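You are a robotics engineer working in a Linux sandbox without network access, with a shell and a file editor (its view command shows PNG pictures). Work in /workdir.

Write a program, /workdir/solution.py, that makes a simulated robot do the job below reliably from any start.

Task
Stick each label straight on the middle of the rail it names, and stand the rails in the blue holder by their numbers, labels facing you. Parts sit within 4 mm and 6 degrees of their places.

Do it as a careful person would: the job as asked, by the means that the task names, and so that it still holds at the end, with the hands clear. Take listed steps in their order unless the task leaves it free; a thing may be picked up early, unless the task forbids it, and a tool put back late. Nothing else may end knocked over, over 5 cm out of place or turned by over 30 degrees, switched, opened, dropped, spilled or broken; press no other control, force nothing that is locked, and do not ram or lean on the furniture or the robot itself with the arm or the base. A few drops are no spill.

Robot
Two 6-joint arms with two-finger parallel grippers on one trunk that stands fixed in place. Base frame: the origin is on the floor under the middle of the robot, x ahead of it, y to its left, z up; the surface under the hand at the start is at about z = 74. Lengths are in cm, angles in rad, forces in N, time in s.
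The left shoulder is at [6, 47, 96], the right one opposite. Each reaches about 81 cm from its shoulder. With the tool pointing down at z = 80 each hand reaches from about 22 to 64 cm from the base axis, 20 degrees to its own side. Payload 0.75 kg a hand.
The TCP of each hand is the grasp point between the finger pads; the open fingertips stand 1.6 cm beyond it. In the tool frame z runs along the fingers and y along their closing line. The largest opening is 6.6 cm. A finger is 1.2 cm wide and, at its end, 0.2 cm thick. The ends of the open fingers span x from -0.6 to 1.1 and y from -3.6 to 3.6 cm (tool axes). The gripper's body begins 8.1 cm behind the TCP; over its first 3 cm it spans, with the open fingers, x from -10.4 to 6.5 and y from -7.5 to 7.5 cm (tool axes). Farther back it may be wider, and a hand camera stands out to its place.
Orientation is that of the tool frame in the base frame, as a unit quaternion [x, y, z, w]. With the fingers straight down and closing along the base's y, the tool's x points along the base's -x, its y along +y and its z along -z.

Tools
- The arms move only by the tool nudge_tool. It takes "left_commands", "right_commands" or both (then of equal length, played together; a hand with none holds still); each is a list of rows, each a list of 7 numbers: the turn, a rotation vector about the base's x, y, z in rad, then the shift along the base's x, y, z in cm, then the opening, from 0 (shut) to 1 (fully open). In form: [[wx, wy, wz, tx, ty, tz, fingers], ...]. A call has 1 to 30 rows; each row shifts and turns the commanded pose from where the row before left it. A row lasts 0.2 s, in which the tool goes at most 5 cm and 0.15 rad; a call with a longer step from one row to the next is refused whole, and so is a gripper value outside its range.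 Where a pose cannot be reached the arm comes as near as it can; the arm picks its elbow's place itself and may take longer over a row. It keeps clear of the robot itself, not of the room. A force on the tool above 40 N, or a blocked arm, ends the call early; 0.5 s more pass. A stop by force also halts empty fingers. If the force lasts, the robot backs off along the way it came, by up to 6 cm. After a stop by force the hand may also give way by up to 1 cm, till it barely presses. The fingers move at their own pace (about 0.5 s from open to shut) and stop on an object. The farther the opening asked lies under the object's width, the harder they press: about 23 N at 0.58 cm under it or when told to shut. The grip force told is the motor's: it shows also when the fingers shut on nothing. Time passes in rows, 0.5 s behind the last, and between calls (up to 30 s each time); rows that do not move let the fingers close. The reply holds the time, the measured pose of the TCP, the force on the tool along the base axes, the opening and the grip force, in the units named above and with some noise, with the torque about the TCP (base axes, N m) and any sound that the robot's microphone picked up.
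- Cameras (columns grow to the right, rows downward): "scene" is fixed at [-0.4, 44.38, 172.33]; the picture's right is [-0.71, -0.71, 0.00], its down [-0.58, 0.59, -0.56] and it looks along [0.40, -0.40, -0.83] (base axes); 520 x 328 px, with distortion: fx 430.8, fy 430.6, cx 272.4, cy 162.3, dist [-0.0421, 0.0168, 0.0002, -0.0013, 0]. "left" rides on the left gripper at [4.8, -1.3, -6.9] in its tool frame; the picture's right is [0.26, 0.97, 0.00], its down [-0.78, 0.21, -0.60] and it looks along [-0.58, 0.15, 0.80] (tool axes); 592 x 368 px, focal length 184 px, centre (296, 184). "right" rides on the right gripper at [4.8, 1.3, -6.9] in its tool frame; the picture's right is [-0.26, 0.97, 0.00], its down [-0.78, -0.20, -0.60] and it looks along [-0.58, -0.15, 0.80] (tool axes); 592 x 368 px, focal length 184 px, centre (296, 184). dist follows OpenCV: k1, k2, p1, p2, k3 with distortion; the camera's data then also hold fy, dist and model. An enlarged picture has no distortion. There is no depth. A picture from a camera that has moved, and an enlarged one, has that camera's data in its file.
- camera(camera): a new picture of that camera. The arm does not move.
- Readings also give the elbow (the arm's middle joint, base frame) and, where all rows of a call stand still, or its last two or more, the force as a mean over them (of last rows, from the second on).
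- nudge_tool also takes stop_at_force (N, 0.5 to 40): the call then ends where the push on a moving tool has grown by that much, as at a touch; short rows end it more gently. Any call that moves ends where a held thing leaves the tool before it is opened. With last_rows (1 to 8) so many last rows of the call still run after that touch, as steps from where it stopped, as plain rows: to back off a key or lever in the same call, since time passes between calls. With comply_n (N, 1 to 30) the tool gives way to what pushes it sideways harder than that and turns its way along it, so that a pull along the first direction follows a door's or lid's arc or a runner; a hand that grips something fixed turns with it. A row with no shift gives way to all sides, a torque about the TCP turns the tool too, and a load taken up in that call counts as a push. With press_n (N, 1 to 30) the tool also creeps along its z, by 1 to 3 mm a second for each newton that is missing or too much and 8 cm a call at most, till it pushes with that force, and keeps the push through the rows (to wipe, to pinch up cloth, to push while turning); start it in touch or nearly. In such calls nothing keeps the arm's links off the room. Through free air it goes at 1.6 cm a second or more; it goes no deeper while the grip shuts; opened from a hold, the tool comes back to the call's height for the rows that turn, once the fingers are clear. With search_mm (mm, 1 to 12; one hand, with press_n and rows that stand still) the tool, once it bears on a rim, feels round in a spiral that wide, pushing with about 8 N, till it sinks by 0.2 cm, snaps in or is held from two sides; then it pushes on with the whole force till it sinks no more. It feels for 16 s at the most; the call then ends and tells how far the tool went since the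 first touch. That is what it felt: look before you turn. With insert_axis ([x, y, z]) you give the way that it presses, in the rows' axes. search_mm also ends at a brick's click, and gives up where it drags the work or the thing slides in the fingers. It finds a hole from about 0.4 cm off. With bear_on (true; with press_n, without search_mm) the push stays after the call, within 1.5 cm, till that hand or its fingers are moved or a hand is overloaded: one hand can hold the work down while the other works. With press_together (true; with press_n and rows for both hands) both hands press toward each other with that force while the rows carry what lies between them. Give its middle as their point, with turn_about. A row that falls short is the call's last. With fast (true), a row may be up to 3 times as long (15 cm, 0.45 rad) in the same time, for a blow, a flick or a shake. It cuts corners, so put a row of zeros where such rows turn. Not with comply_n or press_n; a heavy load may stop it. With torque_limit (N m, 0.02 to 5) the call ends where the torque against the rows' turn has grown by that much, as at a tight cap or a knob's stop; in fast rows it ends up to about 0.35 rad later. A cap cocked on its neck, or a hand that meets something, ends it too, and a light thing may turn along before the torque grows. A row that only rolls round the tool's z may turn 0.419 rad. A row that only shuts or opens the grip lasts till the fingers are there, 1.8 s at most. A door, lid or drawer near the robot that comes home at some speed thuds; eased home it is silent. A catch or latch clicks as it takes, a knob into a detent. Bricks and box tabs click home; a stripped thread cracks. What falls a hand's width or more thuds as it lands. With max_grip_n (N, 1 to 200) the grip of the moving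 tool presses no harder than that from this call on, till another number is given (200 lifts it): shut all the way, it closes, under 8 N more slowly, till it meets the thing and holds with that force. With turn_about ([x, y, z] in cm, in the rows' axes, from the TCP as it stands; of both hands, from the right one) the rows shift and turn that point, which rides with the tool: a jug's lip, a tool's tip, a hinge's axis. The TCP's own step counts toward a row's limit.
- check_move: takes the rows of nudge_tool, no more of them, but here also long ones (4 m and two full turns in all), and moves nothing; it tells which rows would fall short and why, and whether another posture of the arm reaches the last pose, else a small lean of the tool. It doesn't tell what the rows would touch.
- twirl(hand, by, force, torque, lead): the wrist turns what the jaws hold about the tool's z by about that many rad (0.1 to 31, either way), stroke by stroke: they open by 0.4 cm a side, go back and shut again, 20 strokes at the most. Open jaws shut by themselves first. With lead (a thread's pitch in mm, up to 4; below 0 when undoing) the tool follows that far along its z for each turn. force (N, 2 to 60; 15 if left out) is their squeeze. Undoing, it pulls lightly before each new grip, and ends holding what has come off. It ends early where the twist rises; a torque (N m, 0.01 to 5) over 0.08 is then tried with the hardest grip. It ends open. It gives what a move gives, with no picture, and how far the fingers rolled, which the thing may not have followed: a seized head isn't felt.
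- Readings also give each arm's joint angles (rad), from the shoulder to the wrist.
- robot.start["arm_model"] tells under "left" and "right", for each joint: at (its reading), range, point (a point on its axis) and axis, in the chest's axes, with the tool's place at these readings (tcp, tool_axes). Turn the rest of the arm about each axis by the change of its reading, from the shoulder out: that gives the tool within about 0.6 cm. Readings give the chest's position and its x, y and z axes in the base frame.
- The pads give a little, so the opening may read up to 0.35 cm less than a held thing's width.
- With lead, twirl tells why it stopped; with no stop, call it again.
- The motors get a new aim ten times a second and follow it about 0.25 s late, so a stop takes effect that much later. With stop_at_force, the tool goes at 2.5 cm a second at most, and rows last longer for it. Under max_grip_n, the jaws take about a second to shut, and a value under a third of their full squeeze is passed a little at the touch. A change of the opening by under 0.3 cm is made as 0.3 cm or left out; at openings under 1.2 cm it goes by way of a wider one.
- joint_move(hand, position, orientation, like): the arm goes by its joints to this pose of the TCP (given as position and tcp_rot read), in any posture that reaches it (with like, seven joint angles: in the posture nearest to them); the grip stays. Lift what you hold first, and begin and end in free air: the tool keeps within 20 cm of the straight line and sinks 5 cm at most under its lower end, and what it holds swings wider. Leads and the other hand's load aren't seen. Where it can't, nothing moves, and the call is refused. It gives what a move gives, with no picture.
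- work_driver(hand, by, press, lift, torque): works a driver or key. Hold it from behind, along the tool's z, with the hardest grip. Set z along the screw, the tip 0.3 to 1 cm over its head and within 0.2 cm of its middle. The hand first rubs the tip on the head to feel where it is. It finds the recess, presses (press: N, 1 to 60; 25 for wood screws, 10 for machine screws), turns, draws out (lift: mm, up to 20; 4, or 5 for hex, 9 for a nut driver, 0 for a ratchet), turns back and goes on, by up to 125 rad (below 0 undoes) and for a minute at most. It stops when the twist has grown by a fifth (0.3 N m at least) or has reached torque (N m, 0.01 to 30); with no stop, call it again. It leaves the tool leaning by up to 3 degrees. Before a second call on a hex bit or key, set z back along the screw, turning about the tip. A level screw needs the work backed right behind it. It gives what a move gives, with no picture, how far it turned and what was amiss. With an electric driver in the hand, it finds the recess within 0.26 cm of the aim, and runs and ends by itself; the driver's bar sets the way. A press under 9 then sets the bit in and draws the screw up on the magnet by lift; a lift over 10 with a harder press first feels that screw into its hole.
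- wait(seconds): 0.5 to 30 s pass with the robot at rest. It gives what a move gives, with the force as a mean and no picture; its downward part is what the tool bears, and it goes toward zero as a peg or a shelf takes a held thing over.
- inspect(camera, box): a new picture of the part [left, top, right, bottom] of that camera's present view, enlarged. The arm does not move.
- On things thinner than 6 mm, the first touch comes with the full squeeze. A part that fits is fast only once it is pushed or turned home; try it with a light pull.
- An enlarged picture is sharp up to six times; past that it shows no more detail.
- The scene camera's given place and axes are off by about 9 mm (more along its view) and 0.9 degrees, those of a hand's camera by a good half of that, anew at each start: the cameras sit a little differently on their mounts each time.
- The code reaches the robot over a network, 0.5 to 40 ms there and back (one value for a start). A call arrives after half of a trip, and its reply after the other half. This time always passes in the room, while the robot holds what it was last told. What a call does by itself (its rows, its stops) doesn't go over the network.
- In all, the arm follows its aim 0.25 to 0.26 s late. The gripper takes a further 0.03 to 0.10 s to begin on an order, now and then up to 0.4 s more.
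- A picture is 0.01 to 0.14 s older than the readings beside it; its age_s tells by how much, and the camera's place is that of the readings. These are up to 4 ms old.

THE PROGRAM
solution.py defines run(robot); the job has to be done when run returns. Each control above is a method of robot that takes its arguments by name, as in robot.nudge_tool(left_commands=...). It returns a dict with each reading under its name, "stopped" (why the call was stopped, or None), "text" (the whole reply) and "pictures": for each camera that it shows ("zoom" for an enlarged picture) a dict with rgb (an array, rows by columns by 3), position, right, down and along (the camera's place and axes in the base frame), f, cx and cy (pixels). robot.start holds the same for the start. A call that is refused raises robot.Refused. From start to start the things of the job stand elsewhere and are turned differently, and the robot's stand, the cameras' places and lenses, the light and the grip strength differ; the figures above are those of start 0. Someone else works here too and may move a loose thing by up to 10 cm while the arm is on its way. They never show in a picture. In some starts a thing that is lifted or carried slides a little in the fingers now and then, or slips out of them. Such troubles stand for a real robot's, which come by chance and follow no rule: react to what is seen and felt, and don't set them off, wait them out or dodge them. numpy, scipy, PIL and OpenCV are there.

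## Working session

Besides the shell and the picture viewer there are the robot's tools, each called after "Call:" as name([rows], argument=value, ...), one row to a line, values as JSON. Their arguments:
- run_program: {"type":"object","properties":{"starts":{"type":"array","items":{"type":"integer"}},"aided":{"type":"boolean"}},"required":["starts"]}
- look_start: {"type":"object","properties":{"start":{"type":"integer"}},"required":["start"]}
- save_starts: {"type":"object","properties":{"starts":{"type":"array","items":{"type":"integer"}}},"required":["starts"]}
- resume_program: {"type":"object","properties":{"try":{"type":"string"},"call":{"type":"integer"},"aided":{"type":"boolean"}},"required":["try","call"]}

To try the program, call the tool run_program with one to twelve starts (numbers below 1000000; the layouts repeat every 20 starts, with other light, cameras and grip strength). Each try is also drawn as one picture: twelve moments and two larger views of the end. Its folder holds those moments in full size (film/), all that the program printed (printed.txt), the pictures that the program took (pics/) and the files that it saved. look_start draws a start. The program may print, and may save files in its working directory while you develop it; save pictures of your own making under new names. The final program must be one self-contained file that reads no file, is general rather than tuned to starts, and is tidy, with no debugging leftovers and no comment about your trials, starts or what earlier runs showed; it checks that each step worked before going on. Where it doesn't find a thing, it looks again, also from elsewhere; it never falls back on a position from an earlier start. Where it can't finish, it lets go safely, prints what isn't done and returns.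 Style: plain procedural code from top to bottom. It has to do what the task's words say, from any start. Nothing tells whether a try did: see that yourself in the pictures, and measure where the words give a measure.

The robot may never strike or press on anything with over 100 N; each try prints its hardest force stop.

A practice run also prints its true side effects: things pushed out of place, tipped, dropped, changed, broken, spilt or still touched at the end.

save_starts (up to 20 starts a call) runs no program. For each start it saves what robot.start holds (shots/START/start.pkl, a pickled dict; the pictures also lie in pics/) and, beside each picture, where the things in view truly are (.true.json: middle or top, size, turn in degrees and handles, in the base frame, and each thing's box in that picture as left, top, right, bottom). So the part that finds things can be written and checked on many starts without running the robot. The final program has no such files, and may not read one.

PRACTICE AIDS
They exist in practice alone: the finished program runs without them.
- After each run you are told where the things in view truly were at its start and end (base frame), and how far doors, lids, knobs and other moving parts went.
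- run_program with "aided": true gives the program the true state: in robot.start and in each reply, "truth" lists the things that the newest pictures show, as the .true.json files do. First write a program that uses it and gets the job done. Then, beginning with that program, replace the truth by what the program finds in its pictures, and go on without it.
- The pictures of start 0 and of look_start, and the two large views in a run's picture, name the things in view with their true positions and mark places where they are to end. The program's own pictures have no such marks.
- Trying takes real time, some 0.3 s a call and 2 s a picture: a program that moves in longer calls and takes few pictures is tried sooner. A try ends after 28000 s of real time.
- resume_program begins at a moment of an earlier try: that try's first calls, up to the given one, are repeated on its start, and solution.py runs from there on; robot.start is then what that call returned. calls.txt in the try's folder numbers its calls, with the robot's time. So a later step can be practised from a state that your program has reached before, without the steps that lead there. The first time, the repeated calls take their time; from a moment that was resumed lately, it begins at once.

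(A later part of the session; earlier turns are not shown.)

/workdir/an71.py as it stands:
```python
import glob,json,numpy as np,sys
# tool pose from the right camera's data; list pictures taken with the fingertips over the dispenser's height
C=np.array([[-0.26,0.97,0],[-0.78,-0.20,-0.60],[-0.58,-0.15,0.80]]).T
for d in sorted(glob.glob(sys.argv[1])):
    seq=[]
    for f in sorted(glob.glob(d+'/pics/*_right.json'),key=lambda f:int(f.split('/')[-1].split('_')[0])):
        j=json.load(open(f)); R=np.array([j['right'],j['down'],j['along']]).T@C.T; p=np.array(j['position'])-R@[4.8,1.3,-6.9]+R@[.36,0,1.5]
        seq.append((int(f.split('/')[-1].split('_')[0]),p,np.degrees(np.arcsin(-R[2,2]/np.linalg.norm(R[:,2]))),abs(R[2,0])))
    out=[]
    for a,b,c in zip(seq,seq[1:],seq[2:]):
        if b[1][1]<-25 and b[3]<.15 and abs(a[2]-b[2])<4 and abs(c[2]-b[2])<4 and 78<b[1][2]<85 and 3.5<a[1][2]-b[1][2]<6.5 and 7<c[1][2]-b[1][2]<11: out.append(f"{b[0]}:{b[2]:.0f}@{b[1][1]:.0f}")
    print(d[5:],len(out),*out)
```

Call:
run_program(starts=[441,442,443,444,445,446,447,448,449,450,451,452])

```text
start 441: the program ran to its end; ended at 1175 s after 1071 calls; force stops 0; side effects: none; picture: runs/204_start441/film.png
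truly, at the start (base frame, cm): walnut rail middle [38.5, -2.7, 74.9], turned -75.0 degrees; walnut rail label middle [25.1, -53.8, 81.6], turned -116.0 degrees; white rail middle [42.3, 23.5, 74.9], turned 79.0 degrees; white rail label middle [30.2, -43.0, 81.6], turned -116.0 degrees; oak rail middle [32.8, 8.7, 74.9], turned -95.0 degrees; oak rail label middle [22.5, -59.2, 81.6], turned -116.0 degrees; grey rail middle [26.2, -26.7, 74.9], turned -3.0 degrees; grey rail label middle [27.6, -48.4, 81.6], turned -116.0 degrees; labelling leaflet middle [67.6, -30.3, 87.3], turned -98.0 degrees; part label dispenser middle [30.1, -52.9, 77.7], turned -116.0 degrees
truly, at the end (base frame, cm): walnut rail middle [41.9, -12.3, 86.8], turned -90.0 degrees; walnut rail label middle [41.0, -12.3, 86.9], turned -90.0 degrees; white rail middle [41.9, -19.5, 85.3], turned 90.0 degrees; white rail label middle [41.0, -19.7, 85.6], turned -90.0 degrees; oak rail middle [41.9, -26.6, 83.8], turned -90.0 degrees; oak rail label middle [41.0, -26.5, 84.0], turned -90.0 degrees; grey rail middle [42.0, -33.9, 82.3], turned 91.0 degrees; grey rail label middle [41.1, -33.9, 82.4], turned -89.0 degrees; part label dispenser middle [33.8, -55.0, 77.7], turned -122.0 degrees

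start 442: the program ran to its end; ended at 1408 s after 1140 calls; force stops 0; side effects: none; picture: runs/204_start442/film.png
truly, at the start (base frame, cm): walnut rail middle [41.0, -0.6, 74.9], turned 93.0 degrees; walnut rail label middle [46.7, -60.6, 81.6], turned -82.0 degrees; white rail middle [43.7, 20.8, 74.9], turned -125.0 degrees; white rail label middle [45.0, -48.8, 81.6], turned -82.0 degrees; oak rail middle [36.8, 8.1, 74.9], turned -89.0 degrees; oak rail label middle [47.5, -66.6, 81.6], turned -82.0 degrees; grey rail middle [29.0, -24.1, 74.9], turned -93.0 degrees; grey rail label middle [45.8, -54.7, 81.6], turned -82.0 degrees; labelling leaflet middle [71.9, -30.6, 87.3], turned -88.0 degrees
truly, at the end (base frame, cm): walnut rail middle [47.1, -12.3, 86.8], turned 90.0 degrees; walnut rail label middle [46.1, -12.4, 86.8], turned -90.0 degrees; white rail middle [47.0, -19.4, 85.3], turned -89.0 degrees; white rail label middle [46.1, -19.6, 85.4], turned -89.0 degrees; oak rail middle [46.9, -26.7, 83.8], turned -90.0 degrees; oak rail label middle [46.0, -26.8, 83.9], turned -90.0 degrees; grey rail middle [47.0, -33.8, 82.3], turned -90.0 degrees; grey rail label middle [46.0, -33.8, 82.3], turned -90.0 degrees; part label dispenser middle [50.2, -57.1, 77.7], turned -82.0 degrees

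start 443: the program ran to its end; ended at 1192 s after 1008 calls; force stops 0; side effects: none; picture: runs/204_start443/film.png
truly, at the start (base frame, cm): walnut rail middle [43.4, -1.5, 74.9], turned -97.0 degrees; walnut rail label middle [35.6, -46.2, 81.6], turned -67.0 degrees; white rail middle [51.2, 17.5, 74.9], turned -88.0 degrees; white rail label middle [31.0, -35.1, 81.6], turned -67.0 degrees; oak rail middle [38.2, 8.6, 74.9], turned -89.0 degrees; oak rail label middle [37.9, -51.8, 81.6], turned -67.0 degrees; grey rail middle [36.5, -17.1, 74.9], turned 59.0 degrees; grey rail label middle [33.3, -40.7, 81.6], turned -67.0 degrees; part label dispenser middle [38.3, -41.9, 77.7], turned -67.0 degrees
truly, at the end (base frame, cm): walnut rail middle [51.9, -12.3, 86.8], turned 90.0 degrees; walnut rail label middle [51.0, -12.2, 86.8], turned -90.0 degrees; white rail middle [52.1, -19.5, 85.3], turned 90.0 degrees; white rail label middle [51.1, -19.5, 85.4], turned -90.0 degrees; oak rail middle [52.0, -26.7, 83.8], turned 90.0 degrees; oak rail label middle [51.0, -26.7, 83.8], turned -90.0 degrees; grey rail middle [52.0, -33.8, 82.3], turned -90.0 degrees; grey rail label middle [51.1, -33.8, 82.5], turned -90.0 degrees; part label dispenser middle [38.3, -41.9, 77.7], turned -67.0 degrees

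start 444: the program ran to its end; ended at 1105 s after 930 calls; force stops 0; side effects: none; picture: runs/204_start444/film.png
truly, at the start (base frame, cm): walnut rail middle [30.3, 8.8, 74.9], turned -97.0 degrees; walnut rail label middle [30.9, -50.4, 81.6], turned -96.0 degrees; white rail middle [34.3, 30.4, 74.9], turned -111.0 degrees; white rail label middle [32.2, -38.5, 81.6], turned -96.0 degrees; oak rail middle [31.5, 18.7, 74.9], turned -83.0 degrees; oak rail label middle [30.2, -56.4, 81.6], turned -96.0 degrees; grey rail middle [25.9, -14.2, 74.9], turned -102.0 degrees; grey rail label middle [31.5, -44.4, 81.6], turned -96.0 degrees; labelling leaflet middle [66.7, -17.1, 87.3], turned -91.0 degrees
truly, at the end (base frame, cm): walnut rail middle [42.0, -2.1, 86.8], turned -90.0 degrees; walnut rail label middle [41.1, -2.1, 86.9], turned -90.0 degrees; white rail middle [42.0, -9.3, 85.3], turned -90.0 degrees; white rail label middle [41.1, -9.4, 85.4], turned -90.0 degrees; oak rail middle [41.9, -16.6, 83.8], turned -90.0 degrees; oak rail label middle [41.0, -16.5, 83.9], turned -90.0 degrees; grey rail middle [42.0, -23.9, 82.3], turned -90.0 degrees; grey rail label middle [41.1, -23.9, 82.3], turned -90.0 degrees; part label dispenser middle [35.3, -47.9, 77.7], turned -96.0 degrees

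start 445: the program ran to its end; ended at 1155 s after 980 calls; force stops 0; side effects: none; picture: runs/204_start445/film.png
truly, at the start (base frame, cm): walnut rail middle [29.4, 9.4, 74.9], turned -88.0 degrees; walnut rail label middle [29.8, -47.3, 81.6], turned -83.0 degrees; white rail middle [42.6, 31.5, 74.9], turned -116.0 degrees; white rail label middle [28.5, -35.3, 81.6], turned -83.0 degrees; oak rail middle [23.7, 17.0, 74.9], turned -91.0 degrees; oak rail label middle [30.5, -53.2, 81.6], turned -83.0 degrees; grey rail middle [26.9, -15.8, 74.9], turned -60.0 degrees; grey rail label middle [29.1, -41.3, 81.6], turned -83.0 degrees; labelling leaflet middle [65.6, -10.5, 87.3], turned -80.0 degrees; ribbon box middle [75.0, 29.0, 76.5], turned -100.0 degrees; part label dispenser middle [33.6, -43.8, 77.7], turned -83.0 degrees
truly, at the end (base frame, cm): walnut rail middle [41.9, -2.1, 86.8], turned -90.0 degrees; walnut rail label middle [41.0, -2.1, 87.1], turned -90.0 degrees; white rail middle [41.9, -9.3, 85.3], turned -90.0 degrees; white rail label middle [41.0, -9.4, 85.4], turned -90.0 degrees; oak rail middle [42.0, -16.7, 83.8], turned -90.0 degrees; oak rail label middle [41.0, -16.6, 83.8], turned -90.0 degrees; grey rail middle [42.0, -23.9, 82.3], turned -90.0 degrees; grey rail label middle [41.1, -24.0, 82.3], turned -90.0 degrees; part label dispenser middle [33.6, -43.8, 77.7], turned -83.0 degrees

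start 446: the program ran to its end; ended at 1032 s after 898 calls; force stops 0; side effects: none; picture: runs/204_start446/film.png
truly, at the start (base frame, cm): walnut rail middle [36.2, 4.8, 74.9], turned -90.0 degrees; walnut rail label middle [29.6, -52.8, 81.6], turned -85.0 degrees; white rail middle [36.4, 28.5, 74.9], turned -61.0 degrees; white rail label middle [28.5, -40.8, 81.6], turned -85.0 degrees; oak rail middle [37.9, 14.4, 74.9], turned -82.0 degrees; oak rail label middle [30.2, -58.8, 81.6], turned -85.0 degrees; grey rail middle [29.2, -8.7, 74.9], turned -91.0 degrees; grey rail label middle [29.1, -46.8, 81.6], turned -85.0 degrees; ribbon box middle [75.0, 24.0, 76.5], turned -100.0 degrees
truly, at the end (base frame, cm): walnut rail middle [42.1, -7.1, 86.8], turned -90.0 degrees; walnut rail label middle [41.2, -7.0, 87.1], turned -90.0 degrees; white rail middle [42.0, -14.5, 85.3], turned -90.0 degrees; white rail label middle [41.1, -14.5, 85.4], turned -90.0 degrees; oak rail middle [42.0, -21.7, 83.8], turned -90.0 degrees; oak rail label middle [41.1, -21.5, 83.8], turned -90.0 degrees; grey rail middle [42.1, -28.9, 82.3], turned -90.0 degrees; grey rail label middle [41.1, -28.8, 82.4], turned -90.0 degrees; part label dispenser middle [33.3, -49.4, 77.7], turned -85.0 degrees

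start 447: the program ran to its end; ended at 1026 s after 846 calls; force stops 0; side effects: none; picture: runs/204_start447/film.png
truly, at the start (base frame, cm): walnut rail middle [42.7, -1.4, 74.9], turned -82.0 degrees; walnut rail label middle [47.3, -62.8, 81.6], turned -87.0 degrees; white rail middle [39.6, 23.9, 74.9], turned 5.0 degrees; white rail label middle [46.7, -50.8, 81.6], turned -87.0 degrees; oak rail middle [43.0, 7.5, 74.9], turned -90.0 degrees; oak rail label middle [47.6, -68.8, 81.6], turned -87.0 degrees; grey rail middle [32.5, -22.0, 74.9], turned 27.0 degrees; grey rail label middle [47.0, -56.8, 81.6], turned -87.0 degrees
truly, at the end (base frame, cm): walnut rail middle [52.0, -12.2, 86.8], turned -90.0 degrees; walnut rail label middle [51.1, -12.2, 86.9], turned -90.0 degrees; white rail middle [52.0, -19.5, 85.3], turned -90.0 degrees; white rail label middle [51.1, -19.4, 85.4], turned -90.0 degrees; oak rail middle [52.0, -26.7, 83.8], turned 90.0 degrees; grey rail middle [52.0, -33.9, 82.3], turned 90.0 degrees; grey rail label middle [51.0, -33.7, 82.3], turned -90.0 degrees; part label dispenser middle [51.3, -59.6, 77.7], turned -87.0 degrees

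start 448: the program ran to its end; ended at 1071 s after 879 calls; force stops 0; side effects: none; picture: runs/204_start448/film.png
truly, at the start (base frame, cm): walnut rail middle [42.6, 8.3, 74.9], turned -90.0 degrees; walnut rail label middle [37.1, -51.6, 81.6], turned -83.0 degrees; white rail middle [45.6, 32.9, 74.9], turned 18.0 degrees; white rail label middle [35.7, -39.7, 81.6], turned -83.0 degrees; oak rail middle [39.8, 15.8, 74.9], turned -88.0 degrees; oak rail label middle [37.8, -57.6, 81.6], turned -83.0 degrees; grey rail middle [29.9, -17.4, 74.9], turned 168.0 degrees; grey rail label middle [36.4, -45.7, 81.6], turned -83.0 degrees
truly, at the end (base frame, cm): walnut rail middle [46.9, -2.2, 86.8], turned 90.0 degrees; walnut rail label middle [46.0, -2.0, 86.9], turned -90.0 degrees; white rail middle [47.0, -9.5, 85.3], turned 90.0 degrees; white rail label middle [46.1, -9.5, 85.5], turned -90.0 degrees; oak rail middle [47.0, -16.7, 83.8], turned -90.0 degrees; oak rail label middle [46.1, -16.6, 83.9], turned -90.0 degrees; grey rail middle [47.0, -23.9, 82.3], turned 90.0 degrees; grey rail label middle [46.0, -23.6, 82.2], turned -90.0 degrees; part label dispenser middle [40.8, -48.2, 77.7], turned -84.0 degrees

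start 449: the program ran to its end; ended at 1098 s after 916 calls; force stops 0; side effects: none; picture: runs/204_start449/film.png
truly, at the start (base frame, cm): walnut rail middle [35.6, -5.7, 74.9], turned -87.0 degrees; walnut rail label middle [26.9, -59.0, 81.6], turned -107.0 degrees; white rail middle [47.4, 16.5, 74.9], turned 110.0 degrees; white rail label middle [30.4, -47.5, 81.6], turned -107.0 degrees; oak rail middle [31.7, 4.2, 74.9], turned -79.0 degrees; oak rail label middle [25.1, -64.7, 81.6], turned -107.0 degrees; grey rail middle [27.6, -31.6, 74.9], turned -37.0 degrees; grey rail label middle [28.6, -53.3, 81.6], turned -107.0 degrees; labelling leaflet middle [69.0, -22.5, 87.3], turned -94.0 degrees; part label dispenser middle [31.7, -57.3, 77.7], turned -107.0 degrees
truly, at the end (base frame, cm): walnut rail middle [42.0, -17.3, 86.8], turned -90.0 degrees; walnut rail label middle [41.0, -17.4, 86.9], turned -90.0 degrees; white rail middle [42.1, -24.5, 85.3], turned -90.0 degrees; white rail label middle [41.1, -24.6, 85.3], turned -90.0 degrees; oak rail middle [42.0, -31.7, 83.8], turned -90.0 degrees; oak rail label middle [41.1, -31.6, 83.8], turned -90.0 degrees; grey rail middle [42.0, -38.8, 82.3], turned -90.0 degrees; grey rail label middle [41.1, -38.8, 82.4], turned -90.0 degrees; part label dispenser middle [31.7, -57.3, 77.7], turned -107.0 degrees

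start 450: the program ran to its end; ended at 1143 s after 946 calls; force stops 0; side effects: none; picture: runs/204_start450/film.png
truly, at the start (base frame, cm): walnut rail middle [33.3, 7.4, 74.9], turned -88.0 degrees; walnut rail label middle [29.7, -48.0, 81.6], turned -103.0 degrees; white rail middle [43.6, 34.0, 74.9], turned 35.0 degrees; white rail label middle [32.5, -36.3, 81.6], turned -103.0 degrees; oak rail middle [25.0, 15.9, 74.9], turned -90.0 degrees; oak rail label middle [28.3, -53.9, 81.6], turned -103.0 degrees; grey rail middle [27.4, -16.8, 74.9], turned 104.0 degrees; grey rail label middle [31.1, -42.2, 81.6], turned -103.0 degrees; labelling leaflet middle [63.3, -12.8, 87.3], turned -102.0 degrees
truly, at the end (base frame, cm): walnut rail middle [42.0, -2.3, 86.8], turned -91.0 degrees; walnut rail label middle [41.1, -2.2, 87.0], turned -91.0 degrees; white rail middle [42.1, -9.4, 85.3], turned 90.0 degrees; white rail label middle [41.2, -9.6, 85.2], turned -90.0 degrees; oak rail middle [42.0, -16.7, 83.8], turned -90.0 degrees; oak rail label middle [41.1, -16.6, 84.0], turned -90.0 degrees; grey rail middle [42.0, -23.9, 82.3], turned 90.0 degrees; grey rail label middle [41.1, -23.9, 82.5], turned -90.0 degrees; part label dispenser middle [34.4, -46.1, 77.7], turned -103.0 degrees

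start 451: the program ran to its end; ended at 1079 s after 958 calls; force stops 0; side effects: none; picture: runs/204_start451/film.png
truly, at the start (base frame, cm): walnut rail middle [32.2, -9.0, 74.9], turned -81.0 degrees; walnut rail label middle [31.0, -59.3, 81.6], turned -56.0 degrees; white rail middle [43.7, 18.5, 74.9], turned -44.0 degrees; white rail label middle [24.3, -49.3, 81.6], turned -56.0 degrees; oak rail middle [34.2, 1.4, 74.9], turned -100.0 degrees; oak rail label middle [34.3, -64.3, 81.6], turned -56.0 degrees; grey rail middle [27.2, -31.7, 74.9], turned -27.0 degrees; grey rail label middle [27.7, -54.3, 81.6], turned -56.0 degrees; part label dispenser middle [32.8, -54.5, 77.7], turned -56.0 degrees
truly, at the end (base frame, cm): walnut rail middle [41.9, -17.3, 86.8], turned -90.0 degrees; walnut rail label middle [41.0, -17.3, 86.9], turned -90.0 degrees; white rail middle [42.0, -24.5, 85.3], turned -90.0 degrees; white rail label middle [41.0, -24.5, 85.4], turned -90.0 degrees; oak rail middle [41.9, -31.7, 83.8], turned -90.0 degrees; oak rail label middle [41.0, -31.5, 83.8], turned -90.0 degrees; grey rail middle [42.0, -38.8, 82.3], turned -90.0 degrees; grey rail label middle [41.1, -38.7, 82.4], turned -90.0 degrees; part label dispenser middle [35.8, -52.4, 77.7], turned -65.0 degrees

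start 452: the program ran to its end; ended at 1200 s after 971 calls; force stops 0; side effects: none; picture: runs/204_start452/film.png
truly, at the start (base frame, cm): walnut rail middle [32.8, 8.7, 74.9], turned -90.0 degrees; walnut rail label middle [45.3, -49.6, 81.6], turned -104.0 degrees; white rail middle [33.0, 30.7, 74.9], turned -104.0 degrees; white rail label middle [48.3, -38.0, 81.6], turned -104.0 degrees; oak rail middle [40.4, 16.7, 74.9], turned -93.0 degrees; oak rail label middle [43.8, -55.4, 81.6], turned -104.0 degrees; grey rail middle [26.6, -9.1, 74.9], turned 176.0 degrees; grey rail label middle [46.8, -43.8, 81.6], turned -104.0 degrees
truly, at the end (base frame, cm): walnut rail middle [47.0, -2.3, 86.8], turned -90.0 degrees; walnut rail label middle [46.1, -2.2, 87.0], turned -90.0 degrees; white rail middle [47.0, -9.5, 85.3], turned -90.0 degrees; white rail label middle [46.0, -9.5, 85.5], turned -90.0 degrees; oak rail middle [47.0, -16.5, 83.8], turned -90.0 degrees; oak rail label middle [46.1, -16.7, 84.0], turned -90.0 degrees; grey rail middle [47.1, -23.8, 82.3], turned -90.0 degrees; part label dispenser middle [49.9, -47.7, 77.7], turned -104.0 degrees
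```

```bash
cd /workdir; for s in 441 442 443 444 445 446 447 448 449 450 451 452; do echo "== $s: $(cat runs/204_start$s/printed.txt)"; done; python3 an71.py 'runs/204_*'; ls runs/204_start447 runs/204_start447/film
```

```text
== 441: 
== 442: 
== 443: 
== 444: 
== 445: 
== 446: 
== 447: 
== 448: 
== 449: 
== 450: 
== 451: 
== 452: 
204_start441 4 125:80@-47 527:75@-59 769:51@-44 972:71@-54
204_start442 4 144:55@-55 405:55@-67 678:69@-49 887:56@-61
204_start443 6 87:71@-41 115:71@-41 143:70@-40 354:55@-52 579:71@-36 901:55@-47
204_start444 4 124:73@-44 373:70@-56 622:68@-37 806:74@-50
204_start445 4 118:70@-41 345:66@-53 654:70@-35 867:70@-47
204_start446 4 122:76@-47 333:56@-57 597:75@-41 818:72@-52
204_start447 4 122:64@-58 334:54@-70 536:69@-51 744:55@-64
204_start448 4 91:73@-46 307:56@-58 538:73@-39 791:52@-52
204_start449 4 118:75@-52 330:55@-63 592:65@-47 796:71@-58
204_start450 4 123:71@-42 351:76@-53 605:49@-36 811:71@-48
204_start451 4 116:56@-55 328:56@-65 633:76@-46 844:56@-57
204_start452 4 86:60@-43 400:69@-55 626:65@-37 888:69@-49
runs/204_start447:
calls.txt
film
film.png
pics
printed.txt
solution.py

runs/204_start447/film:
00_0s.png
01_37s.png
02_63s.png
03_136s.png
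04_179s.png
05_252s.png
06_311s.png
07_450s.png
08_556s.png
09_761s.png
10_893s.png
11_1026s.png
```

View /workdir/runs/204_start447/film.png

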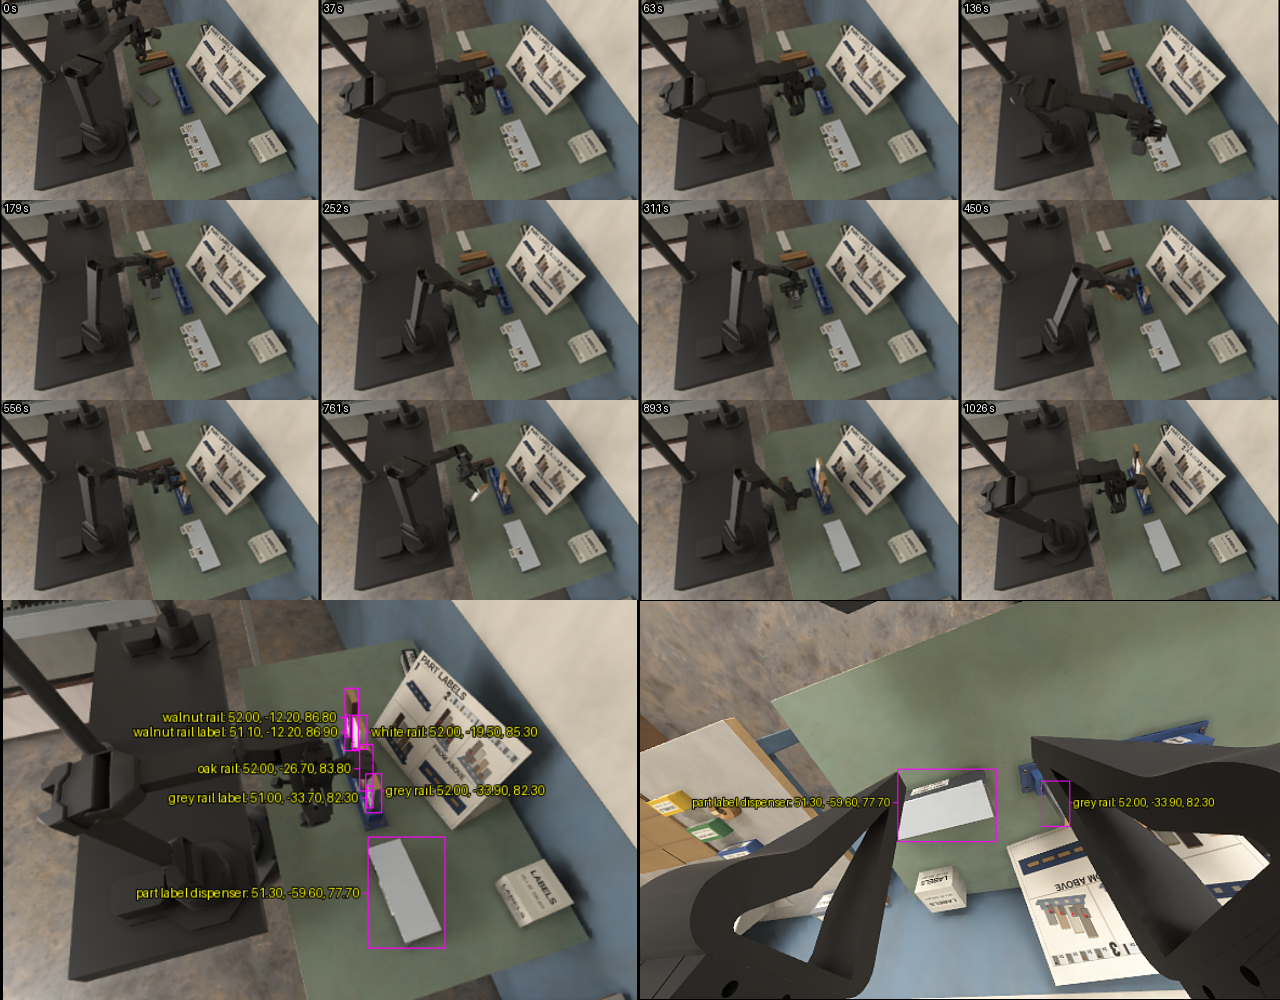

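View /workdir/runs/204_start452/film.png

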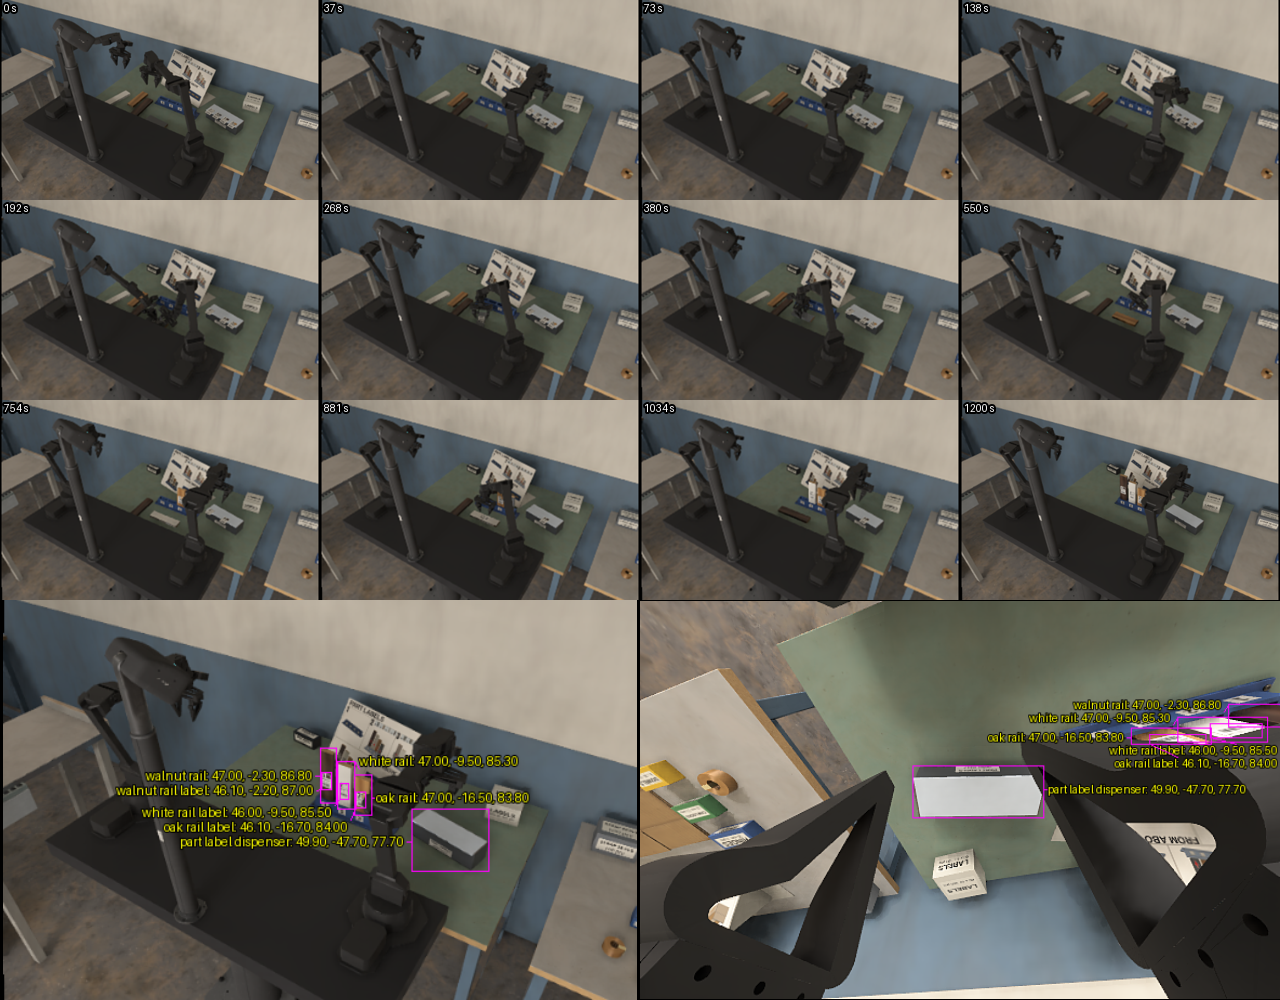

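```bash
cd /workdir && cat mp.py; for s in 447 452; do ls runs/204_start$s/pics | grep png | tail -14 | tr '\n' ' '; echo; tail -3 runs/204_start$s/calls.txt | cut -c1-200; done
python3 - <<'E'
import cv2,glob,numpy as np
rows=[]
for s in (447,452):
    fs=sorted(glob.glob(f'/workdir/runs/204_start{s}/pics/*.png'),key=lambda f:int(f.split('/')[-1].split('_')[0]))[-6:]
    ims=[]
    for f in fs:
        im=cv2.resize(cv2.imread(f),(592,368)); cv2.putText(im,f"{s} "+f.split('/')[-1],(5,20),0,0.6,(0,255,255),2); ims.append(im)
    rows+= [np.hstack(ims[:3]),np.hstack(ims[3:])]
cv2.imwrite('/workdir/o.png',np.vstack(rows))
E
```

```text
import sys,cv2,glob,numpy as np
run=sys.argv[1]; x0,y0,x1,y1=map(int,sys.argv[2].split(',')); ims=[]
for n in sys.argv[3:]:
    f=glob.glob(f'runs/{run}/pics/{int(n):03d}_*.png')[0]; im=cv2.imread(f)[y0:y1,x0:x1]; im=cv2.resize(im,(400,int(400*(y1-y0)/(x1-x0))),interpolation=cv2.INTER_CUBIC)
    cv2.putText(im,n,(4,16),0,.6,(0,255,255),2); ims.append(im)
while len(ims)%4: ims.append(0*ims[0])
cv2.imwrite('o.png',np.vstack([np.hstack(ims[i:i+4]) for i in range(0,len(ims),4)]))
835_right.png 845_right.png 849_right.png 856_right.png 859_right.png 861_right.png 873_zoom.png 877_zoom.png 879_zoom.png 882_zoom.png 887_zoom.png 889_zoom.png 891_zoom.png 894_right.png 
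844 1021.7 s nudge_tool
845 1024.6 s nudge_tool
846 1026.0 s nudge_tool
905_right.png 908_right.png 914_right.png 917_right.png 920_right.png 923_right.png 926_right.png 927_right.png 931_right.png 955_right.png 979_right.png 983_left.png 988_left.png 998_zoom.png 
969 1198.3 s nudge_tool
970 1199.0 s nudge_tool
971 1200.3 s nudge_tool
```

View /workdir/o.png

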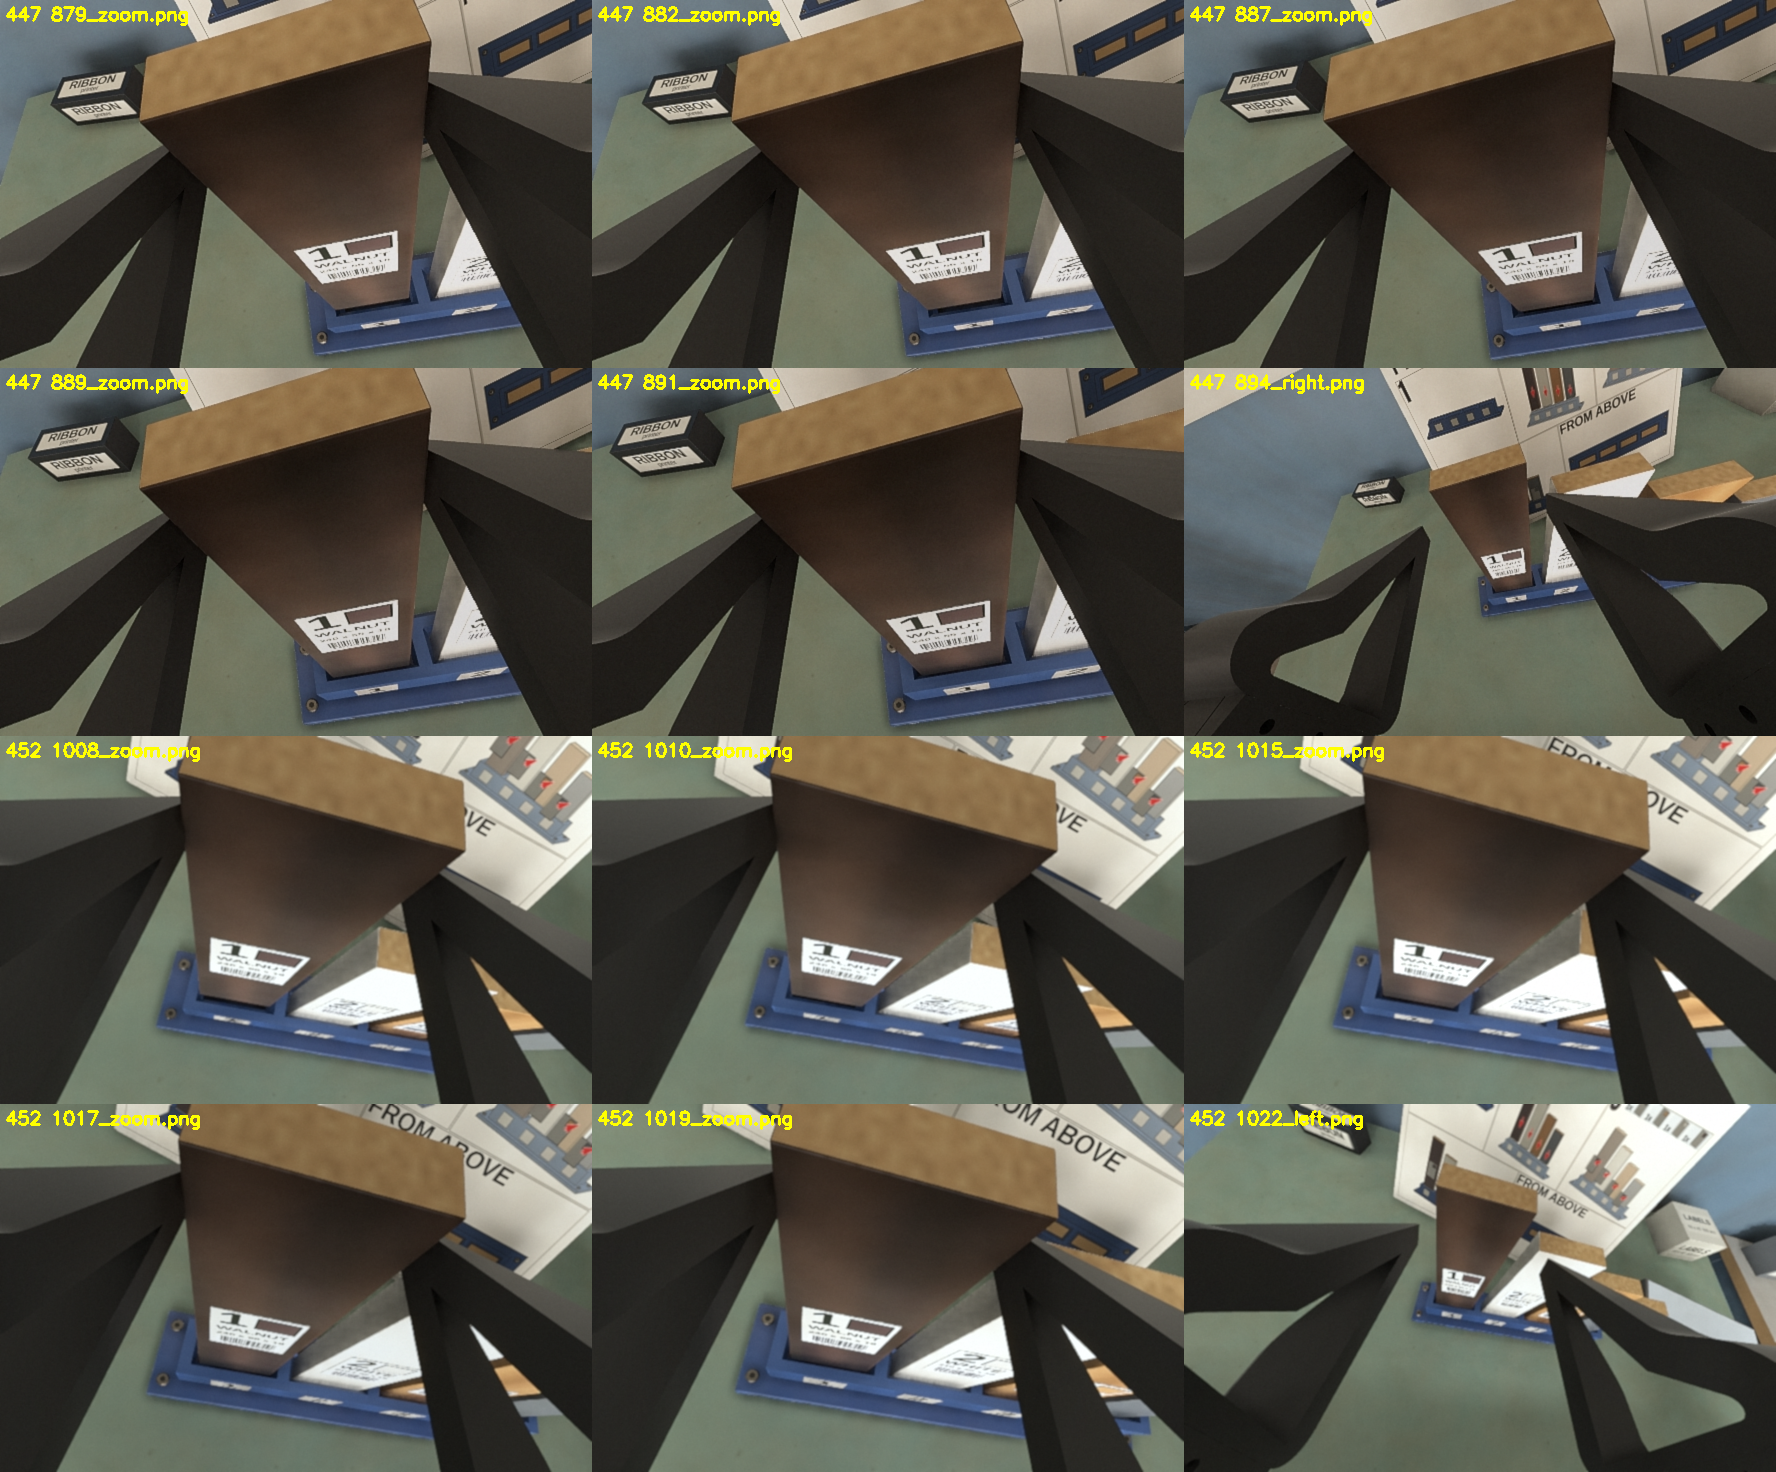

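```bash
cd /workdir && python3 - <<'E'
import cv2,glob,numpy as np
def num(f): return int(f.split('/')[-1].split('_')[0])
rows=[]
for s,lo,hi in ((447,395,500),(452,215,345)):
    fs=[f for f in sorted(glob.glob(f'/workdir/runs/204_start{s}/pics/*.png'),key=num) if lo<=num(f)<=hi]
    print(s,[f.split('/')[-1] for f in fs])
    idx=np.linspace(0,len(fs)-1,15).round().astype(int)
    ims=[]
    for i in idx:
        f=fs[i]; im=cv2.resize(cv2.imread(f),(355,220),interpolation=cv2.INTER_AREA); cv2.putText(im,f"{s} "+f.split('/')[-1],(5,16),0,0.5,(0,255,255),2); ims.append(im)
    rows+= [np.hstack(ims[i:i+5]) for i in (0,5,10)]
cv2.imwrite('/workdir/o.png',np.vstack(rows))
E
```

```text
447 ['397_right.png', '421_right.png', '427_right.png', '431_right.png', '441_right.png', '444_right.png', '449_right.png', '454_right.png', '458_right.png', '468_zoom.png', '472_zoom.png', '475_zoom.png', '480_zoom.png', '485_zoom.png', '487_zoom.png', '490_zoom.png', '493_right.png', '498_left.png']
452 ['220_right.png', '222_right.png', '228_right.png', '231_right.png', '234_right.png', '245_zoom.png', '251_right.png', '253_right.png', '257_left.png', '259_left.png', '263_right.png', '265_right.png', '269_right.png', '274_right.png', '284_right.png', '290_right.png', '297_right.png', '301_right.png', '305_right.png', '316_zoom.png', '320_zoom.png', '324_zoom.png', '327_zoom.png', '332_zoom.png', '334_zoom.png', '336_zoom.png', '339_right.png', '345_left.png']
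```

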